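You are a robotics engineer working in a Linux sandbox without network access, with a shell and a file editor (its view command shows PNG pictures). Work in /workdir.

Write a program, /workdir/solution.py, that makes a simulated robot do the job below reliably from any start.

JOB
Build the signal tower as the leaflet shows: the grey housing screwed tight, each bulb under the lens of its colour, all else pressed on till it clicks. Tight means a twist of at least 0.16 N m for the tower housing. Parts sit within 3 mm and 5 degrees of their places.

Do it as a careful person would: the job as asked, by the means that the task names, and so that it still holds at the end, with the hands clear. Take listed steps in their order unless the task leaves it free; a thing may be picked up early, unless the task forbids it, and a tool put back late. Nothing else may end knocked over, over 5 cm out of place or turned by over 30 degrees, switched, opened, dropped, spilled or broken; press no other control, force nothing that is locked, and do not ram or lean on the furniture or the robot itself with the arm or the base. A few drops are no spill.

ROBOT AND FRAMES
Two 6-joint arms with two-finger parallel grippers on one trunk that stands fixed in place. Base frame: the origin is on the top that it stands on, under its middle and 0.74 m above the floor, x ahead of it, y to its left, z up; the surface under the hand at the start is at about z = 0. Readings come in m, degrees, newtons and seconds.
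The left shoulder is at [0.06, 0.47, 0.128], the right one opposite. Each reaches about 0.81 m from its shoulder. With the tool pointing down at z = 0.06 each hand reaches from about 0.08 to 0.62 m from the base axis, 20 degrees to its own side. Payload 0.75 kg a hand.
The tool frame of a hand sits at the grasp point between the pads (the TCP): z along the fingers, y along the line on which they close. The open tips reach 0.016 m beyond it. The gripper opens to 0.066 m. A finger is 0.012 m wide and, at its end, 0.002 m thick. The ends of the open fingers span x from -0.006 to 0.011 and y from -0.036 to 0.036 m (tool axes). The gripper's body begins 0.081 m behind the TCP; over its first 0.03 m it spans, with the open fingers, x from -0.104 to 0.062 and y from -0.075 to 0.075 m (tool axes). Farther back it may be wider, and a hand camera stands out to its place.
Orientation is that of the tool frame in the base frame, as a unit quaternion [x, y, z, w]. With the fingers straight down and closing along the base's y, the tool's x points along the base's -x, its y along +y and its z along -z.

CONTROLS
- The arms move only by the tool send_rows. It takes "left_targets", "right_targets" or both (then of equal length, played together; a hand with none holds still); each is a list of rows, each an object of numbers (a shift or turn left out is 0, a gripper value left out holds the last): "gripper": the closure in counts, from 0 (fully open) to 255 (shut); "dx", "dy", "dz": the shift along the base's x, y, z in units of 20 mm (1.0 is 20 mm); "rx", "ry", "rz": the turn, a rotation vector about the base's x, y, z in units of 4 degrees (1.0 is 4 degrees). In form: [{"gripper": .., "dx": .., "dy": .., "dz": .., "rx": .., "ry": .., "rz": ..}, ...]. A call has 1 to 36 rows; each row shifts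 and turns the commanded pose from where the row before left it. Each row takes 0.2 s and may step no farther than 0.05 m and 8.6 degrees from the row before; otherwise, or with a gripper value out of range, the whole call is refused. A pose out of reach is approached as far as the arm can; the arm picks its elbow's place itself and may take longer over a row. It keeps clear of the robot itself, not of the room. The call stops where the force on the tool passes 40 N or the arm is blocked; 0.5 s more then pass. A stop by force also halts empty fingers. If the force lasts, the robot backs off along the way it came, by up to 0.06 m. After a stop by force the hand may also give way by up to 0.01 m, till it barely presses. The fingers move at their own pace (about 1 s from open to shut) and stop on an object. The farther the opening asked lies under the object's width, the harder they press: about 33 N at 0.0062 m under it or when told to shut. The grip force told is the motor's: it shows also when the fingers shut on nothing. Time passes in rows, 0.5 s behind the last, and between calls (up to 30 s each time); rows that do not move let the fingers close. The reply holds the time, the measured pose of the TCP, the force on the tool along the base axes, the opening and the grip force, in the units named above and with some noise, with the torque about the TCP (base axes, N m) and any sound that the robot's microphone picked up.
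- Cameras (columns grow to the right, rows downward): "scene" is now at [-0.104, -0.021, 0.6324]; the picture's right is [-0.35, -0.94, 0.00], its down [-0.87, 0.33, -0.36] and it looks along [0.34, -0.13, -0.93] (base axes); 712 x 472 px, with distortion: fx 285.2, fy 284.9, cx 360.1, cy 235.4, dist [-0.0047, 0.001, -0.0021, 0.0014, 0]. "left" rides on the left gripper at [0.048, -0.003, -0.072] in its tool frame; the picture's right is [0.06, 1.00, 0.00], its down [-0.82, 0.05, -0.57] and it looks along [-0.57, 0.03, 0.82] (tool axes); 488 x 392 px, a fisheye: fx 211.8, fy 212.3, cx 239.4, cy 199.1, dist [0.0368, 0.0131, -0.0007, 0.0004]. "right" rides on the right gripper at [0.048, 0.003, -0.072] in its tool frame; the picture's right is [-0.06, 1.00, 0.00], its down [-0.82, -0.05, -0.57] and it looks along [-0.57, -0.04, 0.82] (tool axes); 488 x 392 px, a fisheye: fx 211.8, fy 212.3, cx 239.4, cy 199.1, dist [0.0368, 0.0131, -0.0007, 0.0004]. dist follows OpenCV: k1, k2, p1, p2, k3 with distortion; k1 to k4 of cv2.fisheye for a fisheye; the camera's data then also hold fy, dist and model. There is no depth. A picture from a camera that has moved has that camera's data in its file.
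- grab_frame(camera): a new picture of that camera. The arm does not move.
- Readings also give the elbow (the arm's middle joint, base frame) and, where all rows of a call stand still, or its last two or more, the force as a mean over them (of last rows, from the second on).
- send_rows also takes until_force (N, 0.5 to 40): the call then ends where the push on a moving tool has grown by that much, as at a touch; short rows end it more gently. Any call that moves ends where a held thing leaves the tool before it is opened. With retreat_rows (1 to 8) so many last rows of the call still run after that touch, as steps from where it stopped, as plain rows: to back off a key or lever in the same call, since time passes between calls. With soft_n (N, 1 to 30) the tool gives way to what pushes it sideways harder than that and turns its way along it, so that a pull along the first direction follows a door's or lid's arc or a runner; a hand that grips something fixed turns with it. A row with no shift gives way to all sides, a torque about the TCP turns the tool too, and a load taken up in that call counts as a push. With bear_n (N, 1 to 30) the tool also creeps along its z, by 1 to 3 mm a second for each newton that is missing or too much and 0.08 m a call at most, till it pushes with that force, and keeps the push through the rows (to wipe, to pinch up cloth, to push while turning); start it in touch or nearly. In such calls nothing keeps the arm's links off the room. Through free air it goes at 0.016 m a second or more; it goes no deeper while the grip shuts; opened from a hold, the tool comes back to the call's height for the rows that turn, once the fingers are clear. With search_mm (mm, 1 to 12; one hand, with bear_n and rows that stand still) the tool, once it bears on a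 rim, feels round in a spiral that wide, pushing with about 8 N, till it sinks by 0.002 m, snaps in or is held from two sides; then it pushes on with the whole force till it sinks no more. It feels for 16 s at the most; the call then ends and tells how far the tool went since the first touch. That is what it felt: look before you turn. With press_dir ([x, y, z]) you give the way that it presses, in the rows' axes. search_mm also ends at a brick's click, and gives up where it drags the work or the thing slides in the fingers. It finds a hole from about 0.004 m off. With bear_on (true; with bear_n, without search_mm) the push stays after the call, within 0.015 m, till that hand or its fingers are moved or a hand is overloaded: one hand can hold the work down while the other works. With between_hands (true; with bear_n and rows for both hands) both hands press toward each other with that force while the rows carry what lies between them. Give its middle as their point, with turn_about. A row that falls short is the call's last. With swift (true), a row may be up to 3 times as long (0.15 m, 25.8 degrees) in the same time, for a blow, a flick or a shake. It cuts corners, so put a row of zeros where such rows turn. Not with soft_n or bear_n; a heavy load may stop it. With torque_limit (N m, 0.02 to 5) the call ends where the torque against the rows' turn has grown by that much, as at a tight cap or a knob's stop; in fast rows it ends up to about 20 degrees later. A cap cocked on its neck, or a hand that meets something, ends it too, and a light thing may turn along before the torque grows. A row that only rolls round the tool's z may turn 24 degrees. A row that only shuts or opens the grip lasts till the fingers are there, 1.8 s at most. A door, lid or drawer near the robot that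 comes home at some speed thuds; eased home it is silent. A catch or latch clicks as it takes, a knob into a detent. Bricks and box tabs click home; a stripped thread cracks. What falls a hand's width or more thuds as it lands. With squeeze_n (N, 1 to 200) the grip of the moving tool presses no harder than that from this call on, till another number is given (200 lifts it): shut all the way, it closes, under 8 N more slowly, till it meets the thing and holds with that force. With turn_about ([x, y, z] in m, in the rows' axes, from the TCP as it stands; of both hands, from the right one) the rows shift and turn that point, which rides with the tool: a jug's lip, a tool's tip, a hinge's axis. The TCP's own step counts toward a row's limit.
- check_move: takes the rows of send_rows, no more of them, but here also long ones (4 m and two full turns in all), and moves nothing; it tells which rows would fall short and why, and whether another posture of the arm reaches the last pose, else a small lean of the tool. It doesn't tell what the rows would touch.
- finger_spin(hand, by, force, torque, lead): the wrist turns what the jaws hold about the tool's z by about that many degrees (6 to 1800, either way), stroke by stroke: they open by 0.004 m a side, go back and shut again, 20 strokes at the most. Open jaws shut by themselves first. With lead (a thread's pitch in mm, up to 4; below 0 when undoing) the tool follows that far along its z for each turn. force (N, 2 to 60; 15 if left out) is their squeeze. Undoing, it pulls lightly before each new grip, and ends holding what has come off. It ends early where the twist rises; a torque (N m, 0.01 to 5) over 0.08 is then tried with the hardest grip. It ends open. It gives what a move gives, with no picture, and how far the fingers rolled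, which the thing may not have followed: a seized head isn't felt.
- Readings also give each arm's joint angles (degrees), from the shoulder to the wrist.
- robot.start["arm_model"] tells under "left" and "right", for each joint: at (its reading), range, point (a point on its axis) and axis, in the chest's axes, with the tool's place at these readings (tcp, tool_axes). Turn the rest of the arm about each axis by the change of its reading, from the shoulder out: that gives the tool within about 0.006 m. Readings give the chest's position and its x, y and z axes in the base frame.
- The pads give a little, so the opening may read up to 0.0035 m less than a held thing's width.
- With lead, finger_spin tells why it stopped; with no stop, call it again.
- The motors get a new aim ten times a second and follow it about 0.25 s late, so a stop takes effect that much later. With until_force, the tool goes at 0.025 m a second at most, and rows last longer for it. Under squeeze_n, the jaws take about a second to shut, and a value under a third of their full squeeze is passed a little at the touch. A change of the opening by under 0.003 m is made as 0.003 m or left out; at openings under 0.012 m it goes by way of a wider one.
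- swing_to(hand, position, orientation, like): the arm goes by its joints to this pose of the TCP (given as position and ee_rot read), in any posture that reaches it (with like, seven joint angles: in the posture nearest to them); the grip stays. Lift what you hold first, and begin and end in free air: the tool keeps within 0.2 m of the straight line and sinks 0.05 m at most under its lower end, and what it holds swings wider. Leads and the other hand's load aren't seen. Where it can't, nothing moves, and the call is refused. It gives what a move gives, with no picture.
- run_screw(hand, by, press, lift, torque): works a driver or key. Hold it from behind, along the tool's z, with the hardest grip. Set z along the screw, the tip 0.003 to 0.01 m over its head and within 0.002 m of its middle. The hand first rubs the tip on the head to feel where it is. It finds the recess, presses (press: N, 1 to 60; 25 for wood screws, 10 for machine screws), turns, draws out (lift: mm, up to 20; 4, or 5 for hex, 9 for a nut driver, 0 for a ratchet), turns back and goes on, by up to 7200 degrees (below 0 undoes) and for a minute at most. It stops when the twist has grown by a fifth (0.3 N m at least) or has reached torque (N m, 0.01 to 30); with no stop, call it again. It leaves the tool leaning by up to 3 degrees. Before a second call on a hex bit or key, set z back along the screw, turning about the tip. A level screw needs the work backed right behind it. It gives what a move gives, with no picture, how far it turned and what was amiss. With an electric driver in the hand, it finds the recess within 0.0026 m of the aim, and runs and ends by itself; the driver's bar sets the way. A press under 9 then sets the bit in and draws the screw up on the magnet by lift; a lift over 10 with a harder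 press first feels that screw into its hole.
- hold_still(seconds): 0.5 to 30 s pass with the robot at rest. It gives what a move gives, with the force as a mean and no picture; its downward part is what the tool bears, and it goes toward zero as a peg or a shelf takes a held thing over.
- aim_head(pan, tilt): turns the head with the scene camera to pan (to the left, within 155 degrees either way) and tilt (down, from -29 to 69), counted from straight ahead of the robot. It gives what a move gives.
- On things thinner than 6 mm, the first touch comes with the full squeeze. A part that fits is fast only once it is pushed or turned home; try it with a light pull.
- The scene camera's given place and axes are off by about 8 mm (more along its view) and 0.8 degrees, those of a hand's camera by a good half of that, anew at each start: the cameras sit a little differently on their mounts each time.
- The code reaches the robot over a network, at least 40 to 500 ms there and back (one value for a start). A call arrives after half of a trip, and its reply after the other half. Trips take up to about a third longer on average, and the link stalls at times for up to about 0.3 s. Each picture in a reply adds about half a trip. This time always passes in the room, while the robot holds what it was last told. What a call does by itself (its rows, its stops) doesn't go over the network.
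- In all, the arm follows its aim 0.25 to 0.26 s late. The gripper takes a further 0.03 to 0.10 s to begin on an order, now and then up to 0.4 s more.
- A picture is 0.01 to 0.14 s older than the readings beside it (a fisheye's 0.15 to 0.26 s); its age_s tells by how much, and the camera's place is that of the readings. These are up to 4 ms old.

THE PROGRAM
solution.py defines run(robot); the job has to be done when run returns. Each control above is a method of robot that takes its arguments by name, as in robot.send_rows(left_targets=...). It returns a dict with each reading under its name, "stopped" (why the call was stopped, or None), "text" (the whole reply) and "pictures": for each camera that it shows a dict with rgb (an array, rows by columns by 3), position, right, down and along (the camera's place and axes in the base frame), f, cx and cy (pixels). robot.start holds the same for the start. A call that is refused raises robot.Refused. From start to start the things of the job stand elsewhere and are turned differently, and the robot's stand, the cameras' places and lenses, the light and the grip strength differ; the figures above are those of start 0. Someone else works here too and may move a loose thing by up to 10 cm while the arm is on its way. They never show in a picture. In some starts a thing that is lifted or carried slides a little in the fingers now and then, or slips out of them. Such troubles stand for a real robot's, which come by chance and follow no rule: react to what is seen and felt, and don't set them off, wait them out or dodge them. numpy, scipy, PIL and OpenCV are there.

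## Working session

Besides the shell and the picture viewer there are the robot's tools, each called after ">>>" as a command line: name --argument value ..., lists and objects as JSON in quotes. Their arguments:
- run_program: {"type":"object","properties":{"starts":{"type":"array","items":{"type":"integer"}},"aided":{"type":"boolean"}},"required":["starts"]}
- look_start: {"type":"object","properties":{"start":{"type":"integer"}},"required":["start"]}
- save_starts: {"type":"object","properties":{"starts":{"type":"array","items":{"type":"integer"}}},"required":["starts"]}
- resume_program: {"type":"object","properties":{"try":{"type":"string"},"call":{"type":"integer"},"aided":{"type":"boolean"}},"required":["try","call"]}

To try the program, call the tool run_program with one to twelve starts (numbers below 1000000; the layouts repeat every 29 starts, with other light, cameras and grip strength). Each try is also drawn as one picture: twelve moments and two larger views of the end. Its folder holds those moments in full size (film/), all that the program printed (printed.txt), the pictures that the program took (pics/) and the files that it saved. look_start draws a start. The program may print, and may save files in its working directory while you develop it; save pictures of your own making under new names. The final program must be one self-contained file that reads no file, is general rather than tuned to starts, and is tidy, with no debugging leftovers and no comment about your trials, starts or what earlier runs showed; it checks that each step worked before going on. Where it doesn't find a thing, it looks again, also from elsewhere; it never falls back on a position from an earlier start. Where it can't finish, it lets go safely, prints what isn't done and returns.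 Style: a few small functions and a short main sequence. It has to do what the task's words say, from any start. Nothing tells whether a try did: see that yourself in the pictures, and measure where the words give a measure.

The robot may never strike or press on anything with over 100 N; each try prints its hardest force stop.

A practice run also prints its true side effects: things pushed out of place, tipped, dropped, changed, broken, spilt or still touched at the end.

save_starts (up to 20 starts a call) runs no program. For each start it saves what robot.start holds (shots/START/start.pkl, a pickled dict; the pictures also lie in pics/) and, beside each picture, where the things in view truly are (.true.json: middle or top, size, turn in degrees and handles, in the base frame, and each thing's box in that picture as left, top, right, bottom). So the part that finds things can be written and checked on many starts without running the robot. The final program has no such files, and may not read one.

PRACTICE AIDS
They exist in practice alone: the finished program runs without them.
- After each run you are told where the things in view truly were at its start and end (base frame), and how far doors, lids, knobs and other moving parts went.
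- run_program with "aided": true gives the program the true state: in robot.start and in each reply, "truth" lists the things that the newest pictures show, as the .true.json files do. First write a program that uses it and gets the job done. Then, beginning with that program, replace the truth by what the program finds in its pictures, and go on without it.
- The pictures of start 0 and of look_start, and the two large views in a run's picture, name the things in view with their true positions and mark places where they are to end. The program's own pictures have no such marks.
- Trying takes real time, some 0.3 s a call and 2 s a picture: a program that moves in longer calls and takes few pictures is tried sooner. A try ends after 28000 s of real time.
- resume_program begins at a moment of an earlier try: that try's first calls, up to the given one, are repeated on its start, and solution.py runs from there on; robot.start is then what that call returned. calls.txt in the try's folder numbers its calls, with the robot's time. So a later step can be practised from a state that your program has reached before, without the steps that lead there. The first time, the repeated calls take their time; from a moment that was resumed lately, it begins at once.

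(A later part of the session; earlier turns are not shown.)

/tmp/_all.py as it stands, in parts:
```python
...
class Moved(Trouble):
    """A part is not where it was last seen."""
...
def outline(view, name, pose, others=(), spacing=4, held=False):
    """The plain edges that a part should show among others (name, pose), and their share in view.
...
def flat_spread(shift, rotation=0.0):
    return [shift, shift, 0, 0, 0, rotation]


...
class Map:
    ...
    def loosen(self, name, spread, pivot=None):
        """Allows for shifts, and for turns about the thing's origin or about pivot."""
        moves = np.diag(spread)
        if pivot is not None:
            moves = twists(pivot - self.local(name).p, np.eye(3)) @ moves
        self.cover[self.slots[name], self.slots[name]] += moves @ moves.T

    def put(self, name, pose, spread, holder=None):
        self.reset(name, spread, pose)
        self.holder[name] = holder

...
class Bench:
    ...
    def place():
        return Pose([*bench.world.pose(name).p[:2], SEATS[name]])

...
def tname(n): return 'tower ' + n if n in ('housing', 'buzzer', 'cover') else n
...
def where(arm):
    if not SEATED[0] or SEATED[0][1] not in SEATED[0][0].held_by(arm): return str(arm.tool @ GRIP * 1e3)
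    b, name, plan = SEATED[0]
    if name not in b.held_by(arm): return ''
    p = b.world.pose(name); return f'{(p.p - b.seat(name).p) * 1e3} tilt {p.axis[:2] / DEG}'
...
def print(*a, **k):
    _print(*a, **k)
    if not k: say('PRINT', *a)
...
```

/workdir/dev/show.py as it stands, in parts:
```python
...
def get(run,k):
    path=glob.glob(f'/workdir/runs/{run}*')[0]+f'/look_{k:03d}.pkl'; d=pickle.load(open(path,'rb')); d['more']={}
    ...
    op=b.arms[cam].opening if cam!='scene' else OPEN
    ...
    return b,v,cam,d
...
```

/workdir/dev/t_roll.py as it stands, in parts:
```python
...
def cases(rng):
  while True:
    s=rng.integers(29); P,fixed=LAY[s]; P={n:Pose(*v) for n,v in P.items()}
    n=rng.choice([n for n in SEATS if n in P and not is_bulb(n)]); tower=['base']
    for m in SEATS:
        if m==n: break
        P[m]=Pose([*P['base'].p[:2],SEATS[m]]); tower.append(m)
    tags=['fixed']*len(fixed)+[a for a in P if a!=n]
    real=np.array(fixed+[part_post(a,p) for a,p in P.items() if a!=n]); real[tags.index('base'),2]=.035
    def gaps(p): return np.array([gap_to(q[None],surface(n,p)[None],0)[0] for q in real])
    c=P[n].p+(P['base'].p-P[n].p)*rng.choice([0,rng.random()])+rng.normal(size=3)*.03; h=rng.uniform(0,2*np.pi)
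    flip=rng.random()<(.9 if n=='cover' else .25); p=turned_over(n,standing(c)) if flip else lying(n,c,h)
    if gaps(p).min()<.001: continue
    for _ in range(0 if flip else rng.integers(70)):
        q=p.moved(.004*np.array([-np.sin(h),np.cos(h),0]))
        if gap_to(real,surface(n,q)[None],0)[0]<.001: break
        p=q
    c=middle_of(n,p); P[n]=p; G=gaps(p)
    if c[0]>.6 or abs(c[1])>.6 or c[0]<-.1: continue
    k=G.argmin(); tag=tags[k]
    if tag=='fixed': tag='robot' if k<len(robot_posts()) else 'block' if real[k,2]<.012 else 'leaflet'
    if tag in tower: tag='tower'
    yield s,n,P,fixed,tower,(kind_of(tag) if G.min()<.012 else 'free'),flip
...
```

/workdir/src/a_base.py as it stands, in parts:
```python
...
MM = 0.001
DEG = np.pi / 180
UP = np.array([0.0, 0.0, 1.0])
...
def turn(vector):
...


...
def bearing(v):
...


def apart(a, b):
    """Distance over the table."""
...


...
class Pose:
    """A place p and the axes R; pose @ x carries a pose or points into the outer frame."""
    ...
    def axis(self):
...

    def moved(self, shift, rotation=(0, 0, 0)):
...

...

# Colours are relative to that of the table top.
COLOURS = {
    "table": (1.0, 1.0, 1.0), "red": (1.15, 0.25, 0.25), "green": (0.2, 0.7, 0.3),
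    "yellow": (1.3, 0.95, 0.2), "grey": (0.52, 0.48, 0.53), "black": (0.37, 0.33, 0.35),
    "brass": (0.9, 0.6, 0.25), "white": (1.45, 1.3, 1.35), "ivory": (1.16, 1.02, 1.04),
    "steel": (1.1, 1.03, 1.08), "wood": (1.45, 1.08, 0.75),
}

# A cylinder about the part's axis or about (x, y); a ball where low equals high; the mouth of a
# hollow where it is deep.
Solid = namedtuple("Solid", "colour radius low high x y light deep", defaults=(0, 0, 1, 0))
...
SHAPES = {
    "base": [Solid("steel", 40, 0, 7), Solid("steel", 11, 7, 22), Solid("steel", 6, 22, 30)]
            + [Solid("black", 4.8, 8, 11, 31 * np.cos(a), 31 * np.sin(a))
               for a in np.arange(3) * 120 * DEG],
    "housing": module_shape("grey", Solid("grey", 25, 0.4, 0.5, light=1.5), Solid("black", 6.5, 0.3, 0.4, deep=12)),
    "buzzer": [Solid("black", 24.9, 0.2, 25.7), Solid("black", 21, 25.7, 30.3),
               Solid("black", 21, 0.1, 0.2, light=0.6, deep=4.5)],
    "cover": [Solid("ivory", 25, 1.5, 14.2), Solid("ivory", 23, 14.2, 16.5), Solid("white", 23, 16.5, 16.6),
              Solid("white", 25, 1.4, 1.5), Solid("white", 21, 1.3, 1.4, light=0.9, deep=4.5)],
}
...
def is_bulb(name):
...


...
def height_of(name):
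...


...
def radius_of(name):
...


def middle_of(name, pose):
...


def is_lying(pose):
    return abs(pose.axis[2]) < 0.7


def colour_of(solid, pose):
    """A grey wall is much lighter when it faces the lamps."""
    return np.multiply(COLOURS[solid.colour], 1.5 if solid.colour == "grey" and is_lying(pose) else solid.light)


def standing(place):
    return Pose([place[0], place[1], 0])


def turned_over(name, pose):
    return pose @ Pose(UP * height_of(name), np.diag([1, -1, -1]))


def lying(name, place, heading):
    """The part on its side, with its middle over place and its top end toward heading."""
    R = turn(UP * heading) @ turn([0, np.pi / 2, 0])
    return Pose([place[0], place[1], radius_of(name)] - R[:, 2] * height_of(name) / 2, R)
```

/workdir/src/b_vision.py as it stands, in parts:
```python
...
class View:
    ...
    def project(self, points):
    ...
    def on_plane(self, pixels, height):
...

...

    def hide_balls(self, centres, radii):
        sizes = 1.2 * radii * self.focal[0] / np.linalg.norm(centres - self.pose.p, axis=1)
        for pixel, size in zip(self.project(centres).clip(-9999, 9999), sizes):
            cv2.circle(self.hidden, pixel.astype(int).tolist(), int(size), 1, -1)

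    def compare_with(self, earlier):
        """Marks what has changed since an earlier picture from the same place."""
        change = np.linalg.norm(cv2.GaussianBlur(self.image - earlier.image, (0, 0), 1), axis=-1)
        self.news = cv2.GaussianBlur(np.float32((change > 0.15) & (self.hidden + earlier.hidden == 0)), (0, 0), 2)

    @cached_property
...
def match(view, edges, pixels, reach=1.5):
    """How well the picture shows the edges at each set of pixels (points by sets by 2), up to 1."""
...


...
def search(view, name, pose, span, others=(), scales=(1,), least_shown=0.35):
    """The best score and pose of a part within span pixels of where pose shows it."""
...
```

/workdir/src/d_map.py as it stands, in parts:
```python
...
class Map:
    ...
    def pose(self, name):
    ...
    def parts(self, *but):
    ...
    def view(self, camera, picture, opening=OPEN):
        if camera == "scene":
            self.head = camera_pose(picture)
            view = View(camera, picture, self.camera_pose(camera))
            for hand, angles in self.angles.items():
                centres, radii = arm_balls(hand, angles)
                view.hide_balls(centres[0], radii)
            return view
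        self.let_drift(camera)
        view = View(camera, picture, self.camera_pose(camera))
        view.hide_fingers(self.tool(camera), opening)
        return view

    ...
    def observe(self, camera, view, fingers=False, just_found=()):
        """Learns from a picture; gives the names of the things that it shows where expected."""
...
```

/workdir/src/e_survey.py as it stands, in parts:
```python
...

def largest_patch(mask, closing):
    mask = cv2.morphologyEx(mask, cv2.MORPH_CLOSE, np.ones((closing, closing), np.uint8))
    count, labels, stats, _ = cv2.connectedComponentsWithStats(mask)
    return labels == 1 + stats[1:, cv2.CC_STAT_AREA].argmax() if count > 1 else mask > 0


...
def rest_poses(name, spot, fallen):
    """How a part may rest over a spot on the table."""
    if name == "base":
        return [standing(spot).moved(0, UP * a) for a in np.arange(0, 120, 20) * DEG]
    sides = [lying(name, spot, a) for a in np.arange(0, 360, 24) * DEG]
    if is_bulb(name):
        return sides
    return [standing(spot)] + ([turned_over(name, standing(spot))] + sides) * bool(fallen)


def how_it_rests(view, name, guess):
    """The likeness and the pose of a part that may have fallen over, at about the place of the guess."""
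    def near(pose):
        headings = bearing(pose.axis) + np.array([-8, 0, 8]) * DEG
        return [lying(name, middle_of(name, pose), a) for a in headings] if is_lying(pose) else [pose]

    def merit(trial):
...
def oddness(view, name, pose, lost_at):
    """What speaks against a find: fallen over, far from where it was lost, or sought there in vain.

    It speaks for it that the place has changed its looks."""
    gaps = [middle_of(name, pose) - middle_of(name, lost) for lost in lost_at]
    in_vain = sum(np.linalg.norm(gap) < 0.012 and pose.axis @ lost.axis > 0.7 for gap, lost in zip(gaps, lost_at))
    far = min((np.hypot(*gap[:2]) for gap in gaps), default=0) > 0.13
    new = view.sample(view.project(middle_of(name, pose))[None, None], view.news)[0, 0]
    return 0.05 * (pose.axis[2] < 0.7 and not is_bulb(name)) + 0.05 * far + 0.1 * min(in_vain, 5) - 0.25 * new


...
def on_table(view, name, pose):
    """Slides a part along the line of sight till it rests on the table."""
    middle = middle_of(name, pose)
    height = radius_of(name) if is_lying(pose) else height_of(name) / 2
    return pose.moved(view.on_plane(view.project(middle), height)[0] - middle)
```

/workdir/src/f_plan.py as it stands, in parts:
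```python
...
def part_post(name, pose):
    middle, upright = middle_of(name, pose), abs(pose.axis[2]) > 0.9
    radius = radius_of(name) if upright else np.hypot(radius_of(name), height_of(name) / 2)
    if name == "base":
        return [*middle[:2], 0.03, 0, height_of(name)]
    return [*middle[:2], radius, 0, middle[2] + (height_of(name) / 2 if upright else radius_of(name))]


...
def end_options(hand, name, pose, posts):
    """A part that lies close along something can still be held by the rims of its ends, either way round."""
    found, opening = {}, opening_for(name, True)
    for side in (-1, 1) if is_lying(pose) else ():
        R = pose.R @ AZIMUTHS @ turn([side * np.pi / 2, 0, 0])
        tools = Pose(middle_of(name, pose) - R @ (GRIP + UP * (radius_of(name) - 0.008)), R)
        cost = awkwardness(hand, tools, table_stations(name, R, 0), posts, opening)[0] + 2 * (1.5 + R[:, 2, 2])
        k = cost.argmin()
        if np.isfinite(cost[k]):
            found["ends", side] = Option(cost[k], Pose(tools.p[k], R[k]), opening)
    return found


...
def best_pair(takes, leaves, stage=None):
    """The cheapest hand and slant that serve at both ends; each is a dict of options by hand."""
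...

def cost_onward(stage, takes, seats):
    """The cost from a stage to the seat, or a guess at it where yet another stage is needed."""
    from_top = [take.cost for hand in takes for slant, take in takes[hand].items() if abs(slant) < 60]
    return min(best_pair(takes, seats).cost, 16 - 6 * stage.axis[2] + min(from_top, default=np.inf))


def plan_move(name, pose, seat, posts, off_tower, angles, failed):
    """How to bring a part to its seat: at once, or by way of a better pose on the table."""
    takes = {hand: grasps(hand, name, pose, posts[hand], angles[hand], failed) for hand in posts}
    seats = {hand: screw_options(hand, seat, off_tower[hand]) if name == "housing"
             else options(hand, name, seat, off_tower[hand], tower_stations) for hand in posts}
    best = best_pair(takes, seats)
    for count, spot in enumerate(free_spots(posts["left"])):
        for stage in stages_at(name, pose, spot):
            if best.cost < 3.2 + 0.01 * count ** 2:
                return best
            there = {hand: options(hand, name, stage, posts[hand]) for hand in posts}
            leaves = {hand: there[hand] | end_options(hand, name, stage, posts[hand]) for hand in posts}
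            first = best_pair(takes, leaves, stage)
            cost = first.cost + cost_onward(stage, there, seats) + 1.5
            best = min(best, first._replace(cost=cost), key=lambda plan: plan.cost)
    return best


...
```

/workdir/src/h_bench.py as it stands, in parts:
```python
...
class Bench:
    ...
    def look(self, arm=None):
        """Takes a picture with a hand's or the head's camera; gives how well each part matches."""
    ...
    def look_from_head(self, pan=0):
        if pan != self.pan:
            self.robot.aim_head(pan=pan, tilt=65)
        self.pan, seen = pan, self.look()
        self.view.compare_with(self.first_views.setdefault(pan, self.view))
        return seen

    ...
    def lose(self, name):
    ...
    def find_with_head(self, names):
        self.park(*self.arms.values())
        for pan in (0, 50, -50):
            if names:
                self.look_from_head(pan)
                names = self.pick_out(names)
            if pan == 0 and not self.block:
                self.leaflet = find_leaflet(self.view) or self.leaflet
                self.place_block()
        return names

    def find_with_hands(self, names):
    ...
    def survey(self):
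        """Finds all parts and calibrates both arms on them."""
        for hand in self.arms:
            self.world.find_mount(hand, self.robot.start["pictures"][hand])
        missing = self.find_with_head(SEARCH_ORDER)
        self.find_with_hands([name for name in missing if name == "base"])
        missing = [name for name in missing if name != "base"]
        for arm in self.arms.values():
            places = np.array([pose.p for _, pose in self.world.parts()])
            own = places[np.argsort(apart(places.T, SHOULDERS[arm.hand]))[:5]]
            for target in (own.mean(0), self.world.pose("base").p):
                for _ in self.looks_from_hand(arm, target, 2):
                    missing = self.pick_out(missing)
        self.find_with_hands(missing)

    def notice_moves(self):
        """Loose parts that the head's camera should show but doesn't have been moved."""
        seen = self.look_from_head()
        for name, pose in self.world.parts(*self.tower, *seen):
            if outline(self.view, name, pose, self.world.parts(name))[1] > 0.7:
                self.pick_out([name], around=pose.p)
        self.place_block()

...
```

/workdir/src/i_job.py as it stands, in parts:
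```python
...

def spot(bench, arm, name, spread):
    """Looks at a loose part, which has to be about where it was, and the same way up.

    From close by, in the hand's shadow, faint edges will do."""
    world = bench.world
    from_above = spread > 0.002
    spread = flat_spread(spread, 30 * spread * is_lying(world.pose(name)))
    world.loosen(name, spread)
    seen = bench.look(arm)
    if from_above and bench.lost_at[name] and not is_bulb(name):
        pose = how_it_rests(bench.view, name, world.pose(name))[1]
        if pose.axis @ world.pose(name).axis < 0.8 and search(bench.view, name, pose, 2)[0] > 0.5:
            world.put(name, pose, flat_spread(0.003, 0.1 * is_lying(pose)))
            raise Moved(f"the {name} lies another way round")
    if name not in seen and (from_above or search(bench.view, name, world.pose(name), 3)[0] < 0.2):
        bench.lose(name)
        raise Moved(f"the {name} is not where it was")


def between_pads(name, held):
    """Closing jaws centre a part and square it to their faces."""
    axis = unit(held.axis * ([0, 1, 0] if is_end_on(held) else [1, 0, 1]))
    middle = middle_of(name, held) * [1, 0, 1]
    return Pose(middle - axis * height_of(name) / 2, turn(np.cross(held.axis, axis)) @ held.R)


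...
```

View /workdir/v/a.png

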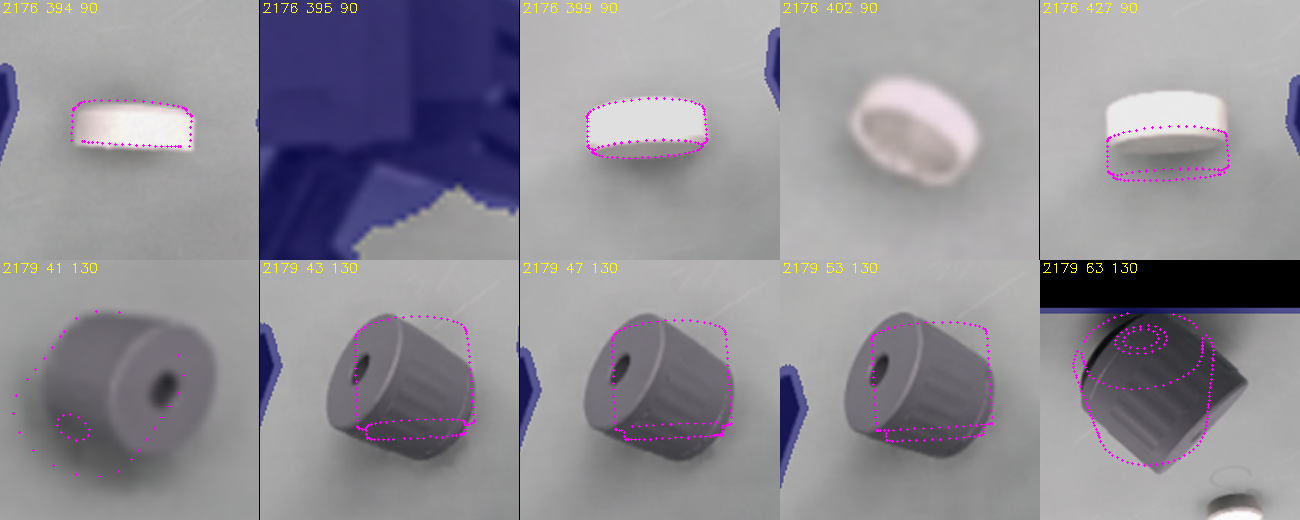

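```bash
cd /workdir && python3 - <<'E'
import sys; sys.path.insert(0,'dev'); from sub import sub
s=open('src/a_base.py').read()
a=s.index('def is_lying'); b=s.index('def standing')
s=s[:a]+'''def is_lying(pose):
    return abs(pose.axis[2]) < 0.7


def colour_of(solid, pose):
    """Faces are lit while a part stands, walls while it lies."""
    lit = (solid.high - solid.low < 1) != is_lying(pose)
    return np.multiply(COLOURS[solid.colour], solid.light * LIGHTER.get(solid.colour, 1) ** lit)


def middle_height(name, axis):
    """How high the middle of a part is when it rests on the table with its axis this way."""
    rims = np.array([(solid.radius, z) for solid in SHAPES[name] for z in (solid.low, solid.high)]) * MM
    return max(rims[:, 0] * np.hypot(*axis[:2]) - (rims[:, 1] - height_of(name) / 2) * axis[2])


'''+s[b:]
a=s.index('def lying')
s=s[:a]+'''def lying(name, place, heading, tilt=np.pi / 2):
    """The part on its side, with its middle over place and its top end toward heading."""
    R = turn(UP * heading) @ turn([0, tilt, 0])
    return Pose([place[0], place[1], middle_height(name, R[:, 2])] - R[:, 2] * height_of(name) / 2, R)
'''
open('src/a_base.py','w').write(s)
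sub('src/a_base.py',
('''"wood": (1.45, 1.08, 0.75),
}
''','''"wood": (1.45, 1.08, 0.75),
}
LIGHTER = {"grey": 1.5, "ivory": 1.27}
'''),
('# Colours are relative to that of the table top.','# Colours are relative to that of the table top; some are much lighter where they face the lamps.'),
('Solid("grey", 25, 0.4, 0.5, light=1.5)','Solid("grey", 25, 0.4, 0.5)'),
('Solid("white", 23, 16.5, 16.6)','Solid("ivory", 23, 16.5, 16.6)'),
('Solid("white", 25, 1.4, 1.5), Solid("white", 21,','Solid("ivory", 25, 1.4, 1.5), Solid("ivory", 21,'))
sub('src/b_vision.py',
('''    def hide_balls(self, centres, radii):
''','''    def blot(self, layer, centres, radii, value):
        """Paints over balls in the image or in one of the masks."""
'''),
('cv2.circle(self.hidden, pixel.astype(int).tolist(), int(size), 1, -1)','cv2.circle(layer, pixel.astype(int).tolist(), int(size), value, -1)'),
('''        """Marks what has changed since an earlier picture from the same place."""
''','''        """Marks what has changed (1) and what has not (below 0) since a picture from the same place."""
'''),
('''        self.news = cv2.GaussianBlur(np.float32((change > 0.15) & (self.hidden + earlier.hidden == 0)), (0, 0), 2)
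''','''        news = np.where(change > 0.15, 1, -0.8) * (self.hidden + earlier.hidden == 0)
        self.news = cv2.GaussianBlur(np.float32(news), (0, 0), 2)
'''))
sub('src/d_map.py',('view.hide_balls(centres[0], radii)','view.blot(view.hidden, centres[0], radii, 1)'))
sub('src/e_survey.py',
('''    sides = [lying(name, spot, a) for a in np.arange(0, 360, 24) * DEG]
    if is_bulb(name):
        return sides
''','''    tilts = [np.pi / 2] + [ON_COLLAR] * (not is_bulb(name) and name != "cover")
    sides = [lying(name, spot, heading, tilt) for heading in np.arange(0, 360, 24) * DEG for tilt in tilts]
    if is_bulb(name):
        return sides
'''),
('''

def largest_patch''','''# The tilt of a part that has toppled onto the edge of its collar.
ON_COLLAR = 131 * DEG


def largest_patch'''),
('''        headings = bearing(pose.axis) + np.array([-8, 0, 8]) * DEG
        return [lying(name, middle_of(name, pose), a) for a in headings] if is_lying(pose) else [pose]
''','''        headings, tilt = bearing(pose.axis) + np.array([-8, 0, 8]) * DEG, np.arccos(pose.axis[2])
        return [lying(name, middle_of(name, pose), a, tilt) for a in headings] if is_lying(pose) else [pose]
'''),
('''    """What speaks against a find: fallen over, far from where it was lost, or sought there in vain.

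    It speaks for it that the place has changed its looks."""
''','''    """What speaks against a find: fallen over, far from where it was lost, sought there in vain, or
    at a place that looks as it did at the start."""
'''),
('0.1 * min(in_vain, 5) - 0.25 * new','0.08 * min(in_vain, 3) - 0.25 * new'),
('''    height = radius_of(name) if is_lying(pose) else height_of(name) / 2
    return pose.moved(view.on_plane(view.project(middle), height)[0] - middle)''','''    height = middle_height(name, pose.axis) if is_lying(pose) else height_of(name) / 2
    return pose.moved(view.on_plane(view.project(middle), height)[0] - middle)'''))
sub('src/f_plan.py',
('''    middle, upright = middle_of(name, pose), abs(pose.axis[2]) > 0.9
    radius = radius_of(name) if upright else np.hypot(radius_of(name), height_of(name) / 2)
    if name == "base":
        return [*middle[:2], 0.03, 0, height_of(name)]
    return [*middle[:2], radius, 0, middle[2] + (height_of(name) / 2 if upright else radius_of(name))]
''','''    middle = middle_of(name, pose)
    if is_lying(pose):
        top = middle[2] + middle_height(name, -pose.axis)
        return [*middle[:2], np.hypot(radius_of(name), height_of(name) / 2), 0, top]
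    return [*middle[:2], 0.03 if name == "base" else radius_of(name), 0, middle[2] + height_of(name) / 2]
'''),
('for side in (-1, 1) if is_lying(pose) else ():','for side in (-1, 1) if abs(pose.axis[2]) < 0.2 else ():'))
sub('src/h_bench.py',
('''        self.view.compare_with(self.first_views.setdefault(pan, self.view))
''','''        if self.first_views.setdefault(pan, self.view) is not self.view:
            self.view.compare_with(self.first_views[pan])
'''),
('''            if names:
                self.look_from_head(pan)
''','''            if names or pan not in self.first_views:
                self.look_from_head(pan)
'''),
('''        self.find_with_hands(missing)
''','''        self.find_with_hands(missing)
        middles = np.array([middle_of(*part) for part in self.world.parts()])
        for view in self.first_views.values():
            view.blot(view.image, middles, np.array([radius_of(name) for name in self.world.holder]), (9, 9, 9))
'''))
E
cat > dev/t_hover.py <<'E'
# re-judges every look that followed a PLAN or a set-down of a lost part
import sys; A=sys.argv; sys.argv=['x']; sys.path.insert(0,'/workdir/dev')
from show import *
import re
def kind(p): return 'R' if p.axis[2]>.9 else 'U' if p.axis[2]<-.9 else 'S' if abs(p.axis[2])<.3 else 'P'
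for f in sorted(glob.glob(f'runs/{A[1]}*/out.txt')):
    run=f.split('/')[1]; L=open(f).read().splitlines(); n=None
    for i,l in enumerate(L):
        if l.startswith('PLAN'): n=re.match('PLAN (.*) at',l)[1]; want=True
        elif n and 'LOOK' in l and 'scene' not in l and (want or any('grip<set_down' in x for x in L[i-4:i])):
            want=False; k=int(re.search(r'#(\d+)',l)[1]); b,v,cam,d=get(run,k); w=b.world
            if is_bulb(n) or not b.lost_at[n] or n not in w.holder or len(A)>2 and n not in A[2]: continue
            seen=w.observe(cam,v); g=w.pose(n); sc,p=how_it_rests(v,n,g); t=d['truth'].get(tname(n))
            print(run[-4:],k,n,f"guess {kind(g)} seen {seen.get(n,0):.2f} -> {kind(p)} dot {p.axis@g.axis:.1f} like {sc:.2f} edge {search(v,n,p,2)[0]:.2f}",t and f"true {t.get('tilt')} off {apart(middle_of(n,p),t['centre'])*1e3:.0f}")
E
python3 dev/t_hover.py 065 "cover,housing"
```

```text
2176 41 housing guess R seen 0.76 -> R dot 1.0 like 0.70 edge 0.77 true 0 off 3
2176 367 cover guess R seen 0.00 -> U dot -1.0 like 0.70 edge 0.96 true 180 off 2
2176 371 cover guess U seen 0.91 -> U dot 1.0 like 0.71 edge 0.90 true 180 off 2
2176 399 cover guess S seen 0.90 -> S dot 1.0 like 0.59 edge 0.92 true 90 off 1
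2176 410 cover guess S seen 0.00 -> S dot -1.0 like 0.50 edge 0.46 true 90 off 426
2176 427 cover guess S seen 0.91 -> S dot -1.0 like 0.65 edge 0.88 true 90 off 2
2176 436 cover guess S seen 0.00 -> S dot 1.0 like 0.39 edge 0.34 true 90 off 425
2176 453 cover guess R seen 0.00 -> S dot 0.0 like 0.35 edge 0.60 true 90 off 426
2176 457 cover guess R seen 0.00 -> S dot 0.0 like 0.44 edge 0.24 true 90 off 413
2176 466 cover guess S seen 0.00 -> S dot 0.8 like 0.22 edge 0.26 true 90 off 490
2176 484 cover guess S seen 0.00 -> S dot 1.0 like 0.24 edge 0.33 true 90 off 406
2176 519 cover guess S seen 0.00 -> S dot 1.0 like 0.47 edge 0.48 true 90 off 427
2176 583 cover guess S seen 0.96 -> S dot -1.0 like 0.68 edge 0.93 true 90 off 2
2176 616 cover guess S seen 0.00 -> S dot -1.0 like 0.48 edge 0.31 true 90 off 352
2177 42 housing guess S seen 0.78 -> S dot 1.0 like 0.69 edge 0.75 true 90 off 4
2177 61 housing guess R seen 0.80 -> R dot 1.0 like 0.74 edge 0.79 true 0 off 3
2177 444 cover guess U seen 0.99 -> U dot 1.0 like 0.68 edge 0.94 true 180 off 3
2177 465 cover guess S seen 0.97 -> S dot -1.0 like 0.66 edge 0.92 true 90 off 4
2177 469 cover guess S seen 0.95 -> S dot 1.0 like 0.74 edge 0.93 true 90 off 4
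2177 473 cover guess S seen 0.96 -> S dot -1.0 like 0.86 edge 0.87 true 90 off 4
2177 477 cover guess S seen 0.74 -> S dot -1.0 like 0.57 edge 0.89 true 90 off 2
2177 482 cover guess S seen 0.96 -> S dot 1.0 like 0.67 edge 0.95 true 90 off 4
2177 488 cover guess S seen 0.90 -> S dot 1.0 like 0.74 edge 0.86 true 90 off 4
2177 494 cover guess S seen 0.91 -> S dot 1.0 like 0.86 edge 0.95 true 90 off 4
2177 576 cover guess U seen 0.82 -> U dot 1.0 like 0.69 edge 0.87 true 180 off 6
2177 595 cover guess S seen 0.95 -> S dot 1.0 like 0.62 edge 0.93 true 90 off 5
2177 601 cover guess S seen 0.69 -> S dot -1.0 like 0.51 edge 0.89 true 90 off 2
2177 606 cover guess S seen 0.94 -> S dot -1.0 like 0.33 edge 0.57 true 90 off 2
2177 610 cover guess S seen 0.94 -> S dot 1.0 like 0.76 edge 0.92 true 90 off 4
2177 616 cover guess S seen 0.73 -> R dot 0.0 like 0.43 edge 0.47 true 90 off 11
2177 619 cover guess S seen 0.93 -> S dot 1.0 like 0.60 edge 0.94 true 90 off 5
2177 625 cover guess S seen 0.65 -> R dot 0.0 like 0.36 edge 0.38 true 90 off 16
2177 628 cover guess S seen 0.92 -> S dot 1.0 like 0.72 edge 0.89 true 90 off 5
2177 634 cover guess S seen 0.92 -> S dot 1.0 like 0.31 edge 0.88 true 90 off 3
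2177 637 cover guess S seen 0.93 -> S dot 1.0 like 0.64 edge 0.92 true 90 off 5
2177 643 cover guess S seen 0.94 -> S dot 1.0 like 0.36 edge 0.89 true 90 off 3
2178 43 housing guess R seen 0.83 -> R dot 1.0 like 0.80 edge 0.82 true 0 off 4
2178 375 cover guess U seen 0.89 -> U dot 1.0 like 0.67 edge 0.91 true 180 off 9
2178 396 cover guess S seen 0.99 -> S dot -1.0 like 0.65 edge 0.93 true 90 off 6
2178 402 cover guess S seen 0.91 -> S dot -1.0 like 0.73 edge 0.91 true 90 off 6
2178 408 cover guess S seen 0.88 -> S dot 1.0 like 0.46 edge 0.85 true 90 off 7
2178 413 cover guess S seen 0.92 -> S dot -1.0 like 0.57 edge 0.91 true 90 off 7
2178 417 cover guess S seen 0.83 -> S dot 1.0 like 0.47 edge 0.82 true 90 off 7
2178 423 cover guess S seen 0.92 -> S dot -1.0 like 0.86 edge 0.95 true 90 off 6
2178 428 cover guess S seen 0.84 -> S dot 1.0 like 0.46 edge 0.82 true 90 off 7
2178 433 cover guess S seen 0.89 -> S dot -1.0 like 0.56 edge 0.92 true 90 off 7
2178 437 cover guess S seen 0.98 -> S dot -1.0 like 0.82 edge 0.97 true 90 off 7
2179 43 housing guess S seen 0.00 -> P dot 0.3 like 0.69 edge 0.71 true 130 off 5
2179 47 housing guess S seen 0.00 -> P dot 0.3 like 0.71 edge 0.69 true 130 off 5
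2179 53 housing guess S seen 0.00 -> P dot 0.3 like 0.70 edge 0.75 true 130 off 4
2179 57 housing guess S seen 0.00 -> P dot 0.3 like 0.69 edge 0.66 true 130 off 4
2179 63 housing guess S seen 0.00 -> P dot 0.3 like 0.59 edge 0.48 true 130 off 5
2179 67 housing guess S seen 0.00 -> P dot 0.1 like 0.72 edge 0.60 true 130 off 5
2179 73 housing guess S seen 0.00 -> P dot 0.3 like 0.70 edge 0.71 true 130 off 5
2179 84 housing guess S seen 0.00 -> S dot 1.0 like 0.24 edge 0.27 true 130 off 384
2179 95 housing guess S seen 0.00 -> S dot 1.0 like 0.25 edge 0.24 true 130 off 385
2179 322 housing guess S seen 0.00 -> S dot 1.0 like 0.24 edge 0.23 true 130 off 376
2179 333 housing guess S seen 0.00 -> S dot 0.3 like 0.26 edge 0.32 true 130 off 370
2180 44 housing guess S seen 0.82 -> S dot 1.0 like 0.54 edge 0.68 true 90 off 3
2180 64 housing guess R seen 0.85 -> R dot 1.0 like 0.72 edge 0.83 true 0 off 6
2180 409 cover guess S seen 0.00 -> S dot -0.8 like 0.80 edge 0.96 true 90 off 3
2180 413 cover guess S seen 0.00 -> S dot -0.8 like 0.61 edge 0.91 true 90 off 5
2180 419 cover guess S seen 0.00 -> S dot -0.8 like 0.87 edge 0.95 true 90 off 3
2180 422 cover guess S seen 0.97 -> S dot -1.0 like 0.78 edge 0.97 true 90 off 5
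2181 44 housing guess S seen 0.73 -> S dot -1.0 like 0.61 edge 0.82 true 90 off 10
2181 49 housing guess S seen 0.56 -> S dot -1.0 like 0.73 edge 0.74 true 90 off 8
2181 54 housing guess S seen 0.74 -> S dot -1.0 like 0.61 edge 0.81 true 90 off 10
2181 57 housing guess S seen 0.73 -> S dot 1.0 like 0.69 edge 0.62 true 90 off 8
2181 79 housing guess R seen 0.82 -> R dot 1.0 like 0.77 edge 0.81 true 0 off 9
2181 411 cover guess R seen 0.54 -> U dot -1.0 like 0.72 edge 0.96 true 180 off 9
2181 416 cover guess U seen 0.84 -> U dot 1.0 like 0.72 edge 0.89 true 180 off 7
2181 436 cover guess S seen 0.93 -> S dot 1.0 like 0.74 edge 0.91 true 90 off 9
2181 442 cover guess R seen 0.00 -> S dot 0.0 like 0.38 edge 0.79 true 90 off 11
2181 447 cover guess S seen 0.92 -> S dot -1.0 like 0.88 edge 0.92 true 90 off 10
2181 543 cover guess U seen 0.95 -> U dot 1.0 like 0.67 edge 0.95 true 180 off 9
2181 563 cover guess S seen 0.99 -> S dot -1.0 like 0.80 edge 0.95 true 90 off 8
```

```bash
cd /workdir && python3 - <<'E'
import sys; sys.path.insert(0,'dev'); from sub import sub
sub('src/f_plan.py',
('''def cost_onward(stage, takes, seats):
    """The cost from a stage to the seat, or a guess at it where yet another stage is needed."""
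    from_top = [take.cost for hand in takes for slant, take in takes[hand].items() if abs(slant) < 60]
    return min(best_pair(takes, seats).cost, 16 - 6 * stage.axis[2] + min(from_top, default=np.inf))
''','''def straight_to_seat(name, pose, takes, seats):
    """A part that has fallen over is stood up first; only then is it plain which end is its top."""
    return best_pair(takes if is_bulb(name) or pose.axis[2] > 0.7 else {}, seats)


def cost_onward(name, stage, takes, seats):
    """The cost from a stage to the seat, or a guess at it where yet another stage is needed."""
    from_top = [take.cost for hand in takes for slant, take in takes[hand].items() if abs(slant) < 60]
    guess = 16 - 6 * stage.axis[2] + min(from_top, default=np.inf)
    return min(straight_to_seat(name, stage, takes, seats).cost, guess)
'''),
('    best = best_pair(takes, seats)\n','    best = straight_to_seat(name, pose, takes, seats)\n'),
('cost_onward(stage, there, seats) + 1.5','cost_onward(name, stage, there, seats) + 1.5'))
s=open('src/i_job.py').read()
a=s.index('def spot('); b=s.index('def between_pads')
s=s[:a]+'''def check_way_round(bench, name, matches):
    """A part that was lost may rest otherwise than it seemed to from afar.

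    If it lies as expected, but perhaps end for end, that is left till it stands."""
    guess = bench.world.pose(name)
    likeness, pose = how_it_rests(bench.view, name, guess)
    agreement = abs(pose.axis @ guess.axis) if matches and is_lying(pose) else pose.axis @ guess.axis
    if agreement < 0.8 and likeness * search(bench.view, name, pose, 2)[0] > 0.26:
        bench.world.put(name, pose, flat_spread(0.003, 0.1 * is_lying(pose)))
        raise Moved(f"the {name} lies another way round")


def spot(bench, arm, name, spread):
    """Looks at a loose part, which has to be about where it was, and the same way up.

    From close by, in the hand's shadow, faint edges will do."""
    world, from_above = bench.world, spread > 0.002
    world.loosen(name, flat_spread(spread, 30 * spread * is_lying(world.pose(name))))
    matches = name in bench.look(arm)
    if from_above and bench.lost_at[name] and not is_bulb(name):
        check_way_round(bench, name, matches)
    if not matches and (from_above or search(bench.view, name, world.pose(name), 3)[0] < 0.2):
        bench.lose(name)
        raise Moved(f"the {name} is not where it was")


'''+s[b:]
open('src/i_job.py','w').write(s)
sub('src/h_bench.py',
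('''            if outline(self.view, name, pose, self.world.parts(name))[1] > 0.7:''','''            if not self.lost_at[name] and outline(self.view, name, pose, self.world.parts(name))[1] > 0.7:'''))
s=open('dev/t_roll.py').read()
s=s.replace("else lying(n,c,h)\n","else lying(n,c,h,ON_COLLAR if n!='cover' and rng.random()<.2 else np.pi/2)\n")
open('dev/t_roll.py','w').write(s)
E
(timeout 500 python3 dev/t_roll.py 3 24 v > /tmp/r1.txt &  timeout 500 python3 dev/t_roll.py 4 100 > /tmp/r2.txt; wait); cat /tmp/r1.txt /tmp/r2.txt; grep -n "" dev/t_find.py | head -30
```

```text
23 housing U free [0.43 0.15] l128:20 l-52:3 l0:0 3s
23 buzzer S leaflet [0.49 0.16] l-52:4 l-15:0 1s
19 red lens S leaflet [ 0.49 -0.03] r-52:5 l-15:0 1s
17 red lens S leaflet [0.46 0.21] l-45:6 l-15:0 1s
26 yellow lens U free [0.31 0.09] r128:19 r-45:3 l0:0 3s
25 green lens S cover [ 0.14 -0.15] r-110:20 r-58:3 l0:0 3s
25 cover U free [ 0.09 -0.02] r128:19 r-45:3 l-15:0 3s
17 housing S free [-0.06 -0.21] r-58:3 l0:0 0s
27 cover U free [ 0.28 -0.18] l128:19 l-45:3 l-15:0 3s
19 cover U free [ 0.32 -0.18] l128:19 l-52:3 l-15:0 3s
0 buzzer S free [0.05 0.08] l-90:20 l-45:3 r-15:0 3s
16 buzzer S block [0.2 0.3] l110:20 l-52:3 r-15:0 3s
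3 red lens S free [ 0.22 -0.1 ] r-45:3 r-30:0 0s
10 housing S lens [ 0.44 -0.07] r45:3 r0:0 0s
24 cover U free [0.44 0.  ] r128:19 r-45:3 l-30:1 3s
15 yellow lens S free [0.26 0.01] l-52:3 l0:0 0s
10 green lens U free [ 0.47 -0.12] r128:19 r45:3 r-15:0 3s
1 cover U free [ 0.29 -0.08] r128:19 r-45:3 r-30:1 3s
7 housing S lens [ 0.25 -0.16] rE:20 r-58:3 r0:0 2s
6 cover U free [0.1  0.02] r128:19 r-45:3 l-30:1 3s
6 cover U free [ 0.18 -0.  ] r128:19 r-45:3 l-30:1 3s
12 cover U free [ 0.27 -0.31] r128:19 r-45:3 l-15:0 3s
7 cover U free [ 0.41 -0.22] r128:19 r-45:3 l-30:0 3s
4 yellow lens S free [0.36 0.17] l-58:3 l0:0 0s
Counter({3: 16, 2: 8})
5 red lens S tower [0.21 0.04] STUCK 3s
26 housing S lens [ 0.14 -0.15] STUCK 2s
5 buzzer S robot [0.03 0.07] STUCK 3s
Counter({3: 53, 2: 44, 'STUCK': 3})
1:import sys; sys.path.insert(0,'/workdir/dev'); from show import *
2:b,v,cam,d=get('022',28); w=b.world; w.forget('housing'); t=time.time()
3:print(hunt(v,'housing',w.parts(),b.leaflet,[np.array([.226,-.083,0])])[1].p, hunt(v,'housing',w.parts(),b.leaflet,[np.array([.226,-.083,0])])[0],time.time()-t)
```

```bash
cd /workdir && cat dev/t_survey.py; ls shots | wc -l
```

```text
import sys; sys.path.insert(0,'dev'); from load import *; from mont import mont
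import numpy as np,time
g=load(); globals().update(g)
ORDER=["green lens","yellow lens","red lens","housing","buzzer","cover","base","green bulb","yellow bulb","red bulb"]
def tname(n): return 'tower '+n if n in('housing','buzzer','cover') else n
for s in eval(sys.argv[1]):
    st=pickle.load(open(f'shots/{s}/start.pkl','rb')); m=Map(st); t0=time.time(); v=m.view('scene',st['pictures']['scene'])
    T={t['name']:t for t in json.load(open(f'shots/{s}/pics/000_scene.true.json'))['things']}
    L=find_leaflet(v); B=find_block(v)[0]; out=[]
    tl=T.get('signal tower leaflet')
    if L and tl:
        d=np.array(tl['centre'][:2])-L.middle; out.append('L %d %d %d w%d'%(1000*d@L.back,1000*d@L.along,np.degrees(bearing(L.back))-90-tl['yaw'],L.half_width*1000))
    if B and 'bulb block' in T: out.append('B %d'%(1000*apart(np.mean(B,0),T['bulb block']['centre'])))
    found=[]
    for n in ORDER:
        sc,p=hunt(v,n,found,L)
        if sc>0.5: found.append((n,p))
        if n=='base': out.append('base %.2f %s %d'%(sc,np.round(p.p[:2],2),np.degrees(bearing(p.R[:,0]))))
        elif tname(n) in T:
            e=1000*apart(middle_of(n,p),T[tname(n)]['centre']) if p else 999
            out.append('%s%.2f/%d'%('' if e<34 and sc>0.75 else '!'+n+' ',sc,e))
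        else: out.append('(%.2f)'%sc)
    print(s,'|'.join(out),'%.1fs'%(time.time()-t0))
152
```

```bash
cd /workdir && (python3 dev/t_survey.py "range(1001,1060)" > /tmp/s1.txt 2>&1 & python3 dev/t_survey.py "range(1060,1120)" > /tmp/s2.txt 2>&1; wait); cat /tmp/s1.txt /tmp/s2.txt > /tmp/new.txt
mv src src_new; cp -r dev/src_063 src; (python3 dev/t_survey.py "range(1001,1060)" > /tmp/s1.txt 2>&1 & sleep 2; python3 dev/t_survey.py "range(1060,1120)" > /tmp/s2.txt 2>&1; wait); rm -r src; mv src_new src; cat /tmp/s1.txt /tmp/s2.txt > /tmp/old.txt
python3 - <<'E'
import re
o=open('/tmp/old.txt').read().splitlines(); n=open('/tmp/new.txt').read().splitlines(); print(len(o),len(n),sum(l.count('!') for l in o),sum(l.count('!') for l in n))
for a,b in zip(o,n):
    for x,y in zip(a.rsplit(' ',1)[0].split('|'),b.rsplit(' ',1)[0].split('|')):
        if x!=y:
            fx,fy=[float(re.findall(r'\d\.\d\d',t)[0]) for t in (x,y)]
            if abs(fx-fy)>.04 or ('!' in x)!=('!' in y): print(a[:4],x,'->',y)
E
```

```text
Still running in the background as job /tmp/bash_jobs.1000/e2abfb23d082 (pid 8596).
```

```bash
cd /workdir && cat /tmp/bash_jobs.1000/e2abfb23d082/stdout /tmp/bash_jobs.1000/e2abfb23d082/stderr; grep -c how_it_rests src/e_survey.py; ls -d src*; ./mk.sh dev/tail.py dev/t_spill.py
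```

```text
119 119 18 18
1007 !red lens 0.14/643 -> !red lens 0.00/999
1036 !red lens 0.13/638 -> !red lens 0.00/999
1038 !red lens 0.15/453 -> !red lens 0.00/999
1065 !red lens 0.12/663 -> !red lens 0.00/999
2
src
2247 solution.py
```

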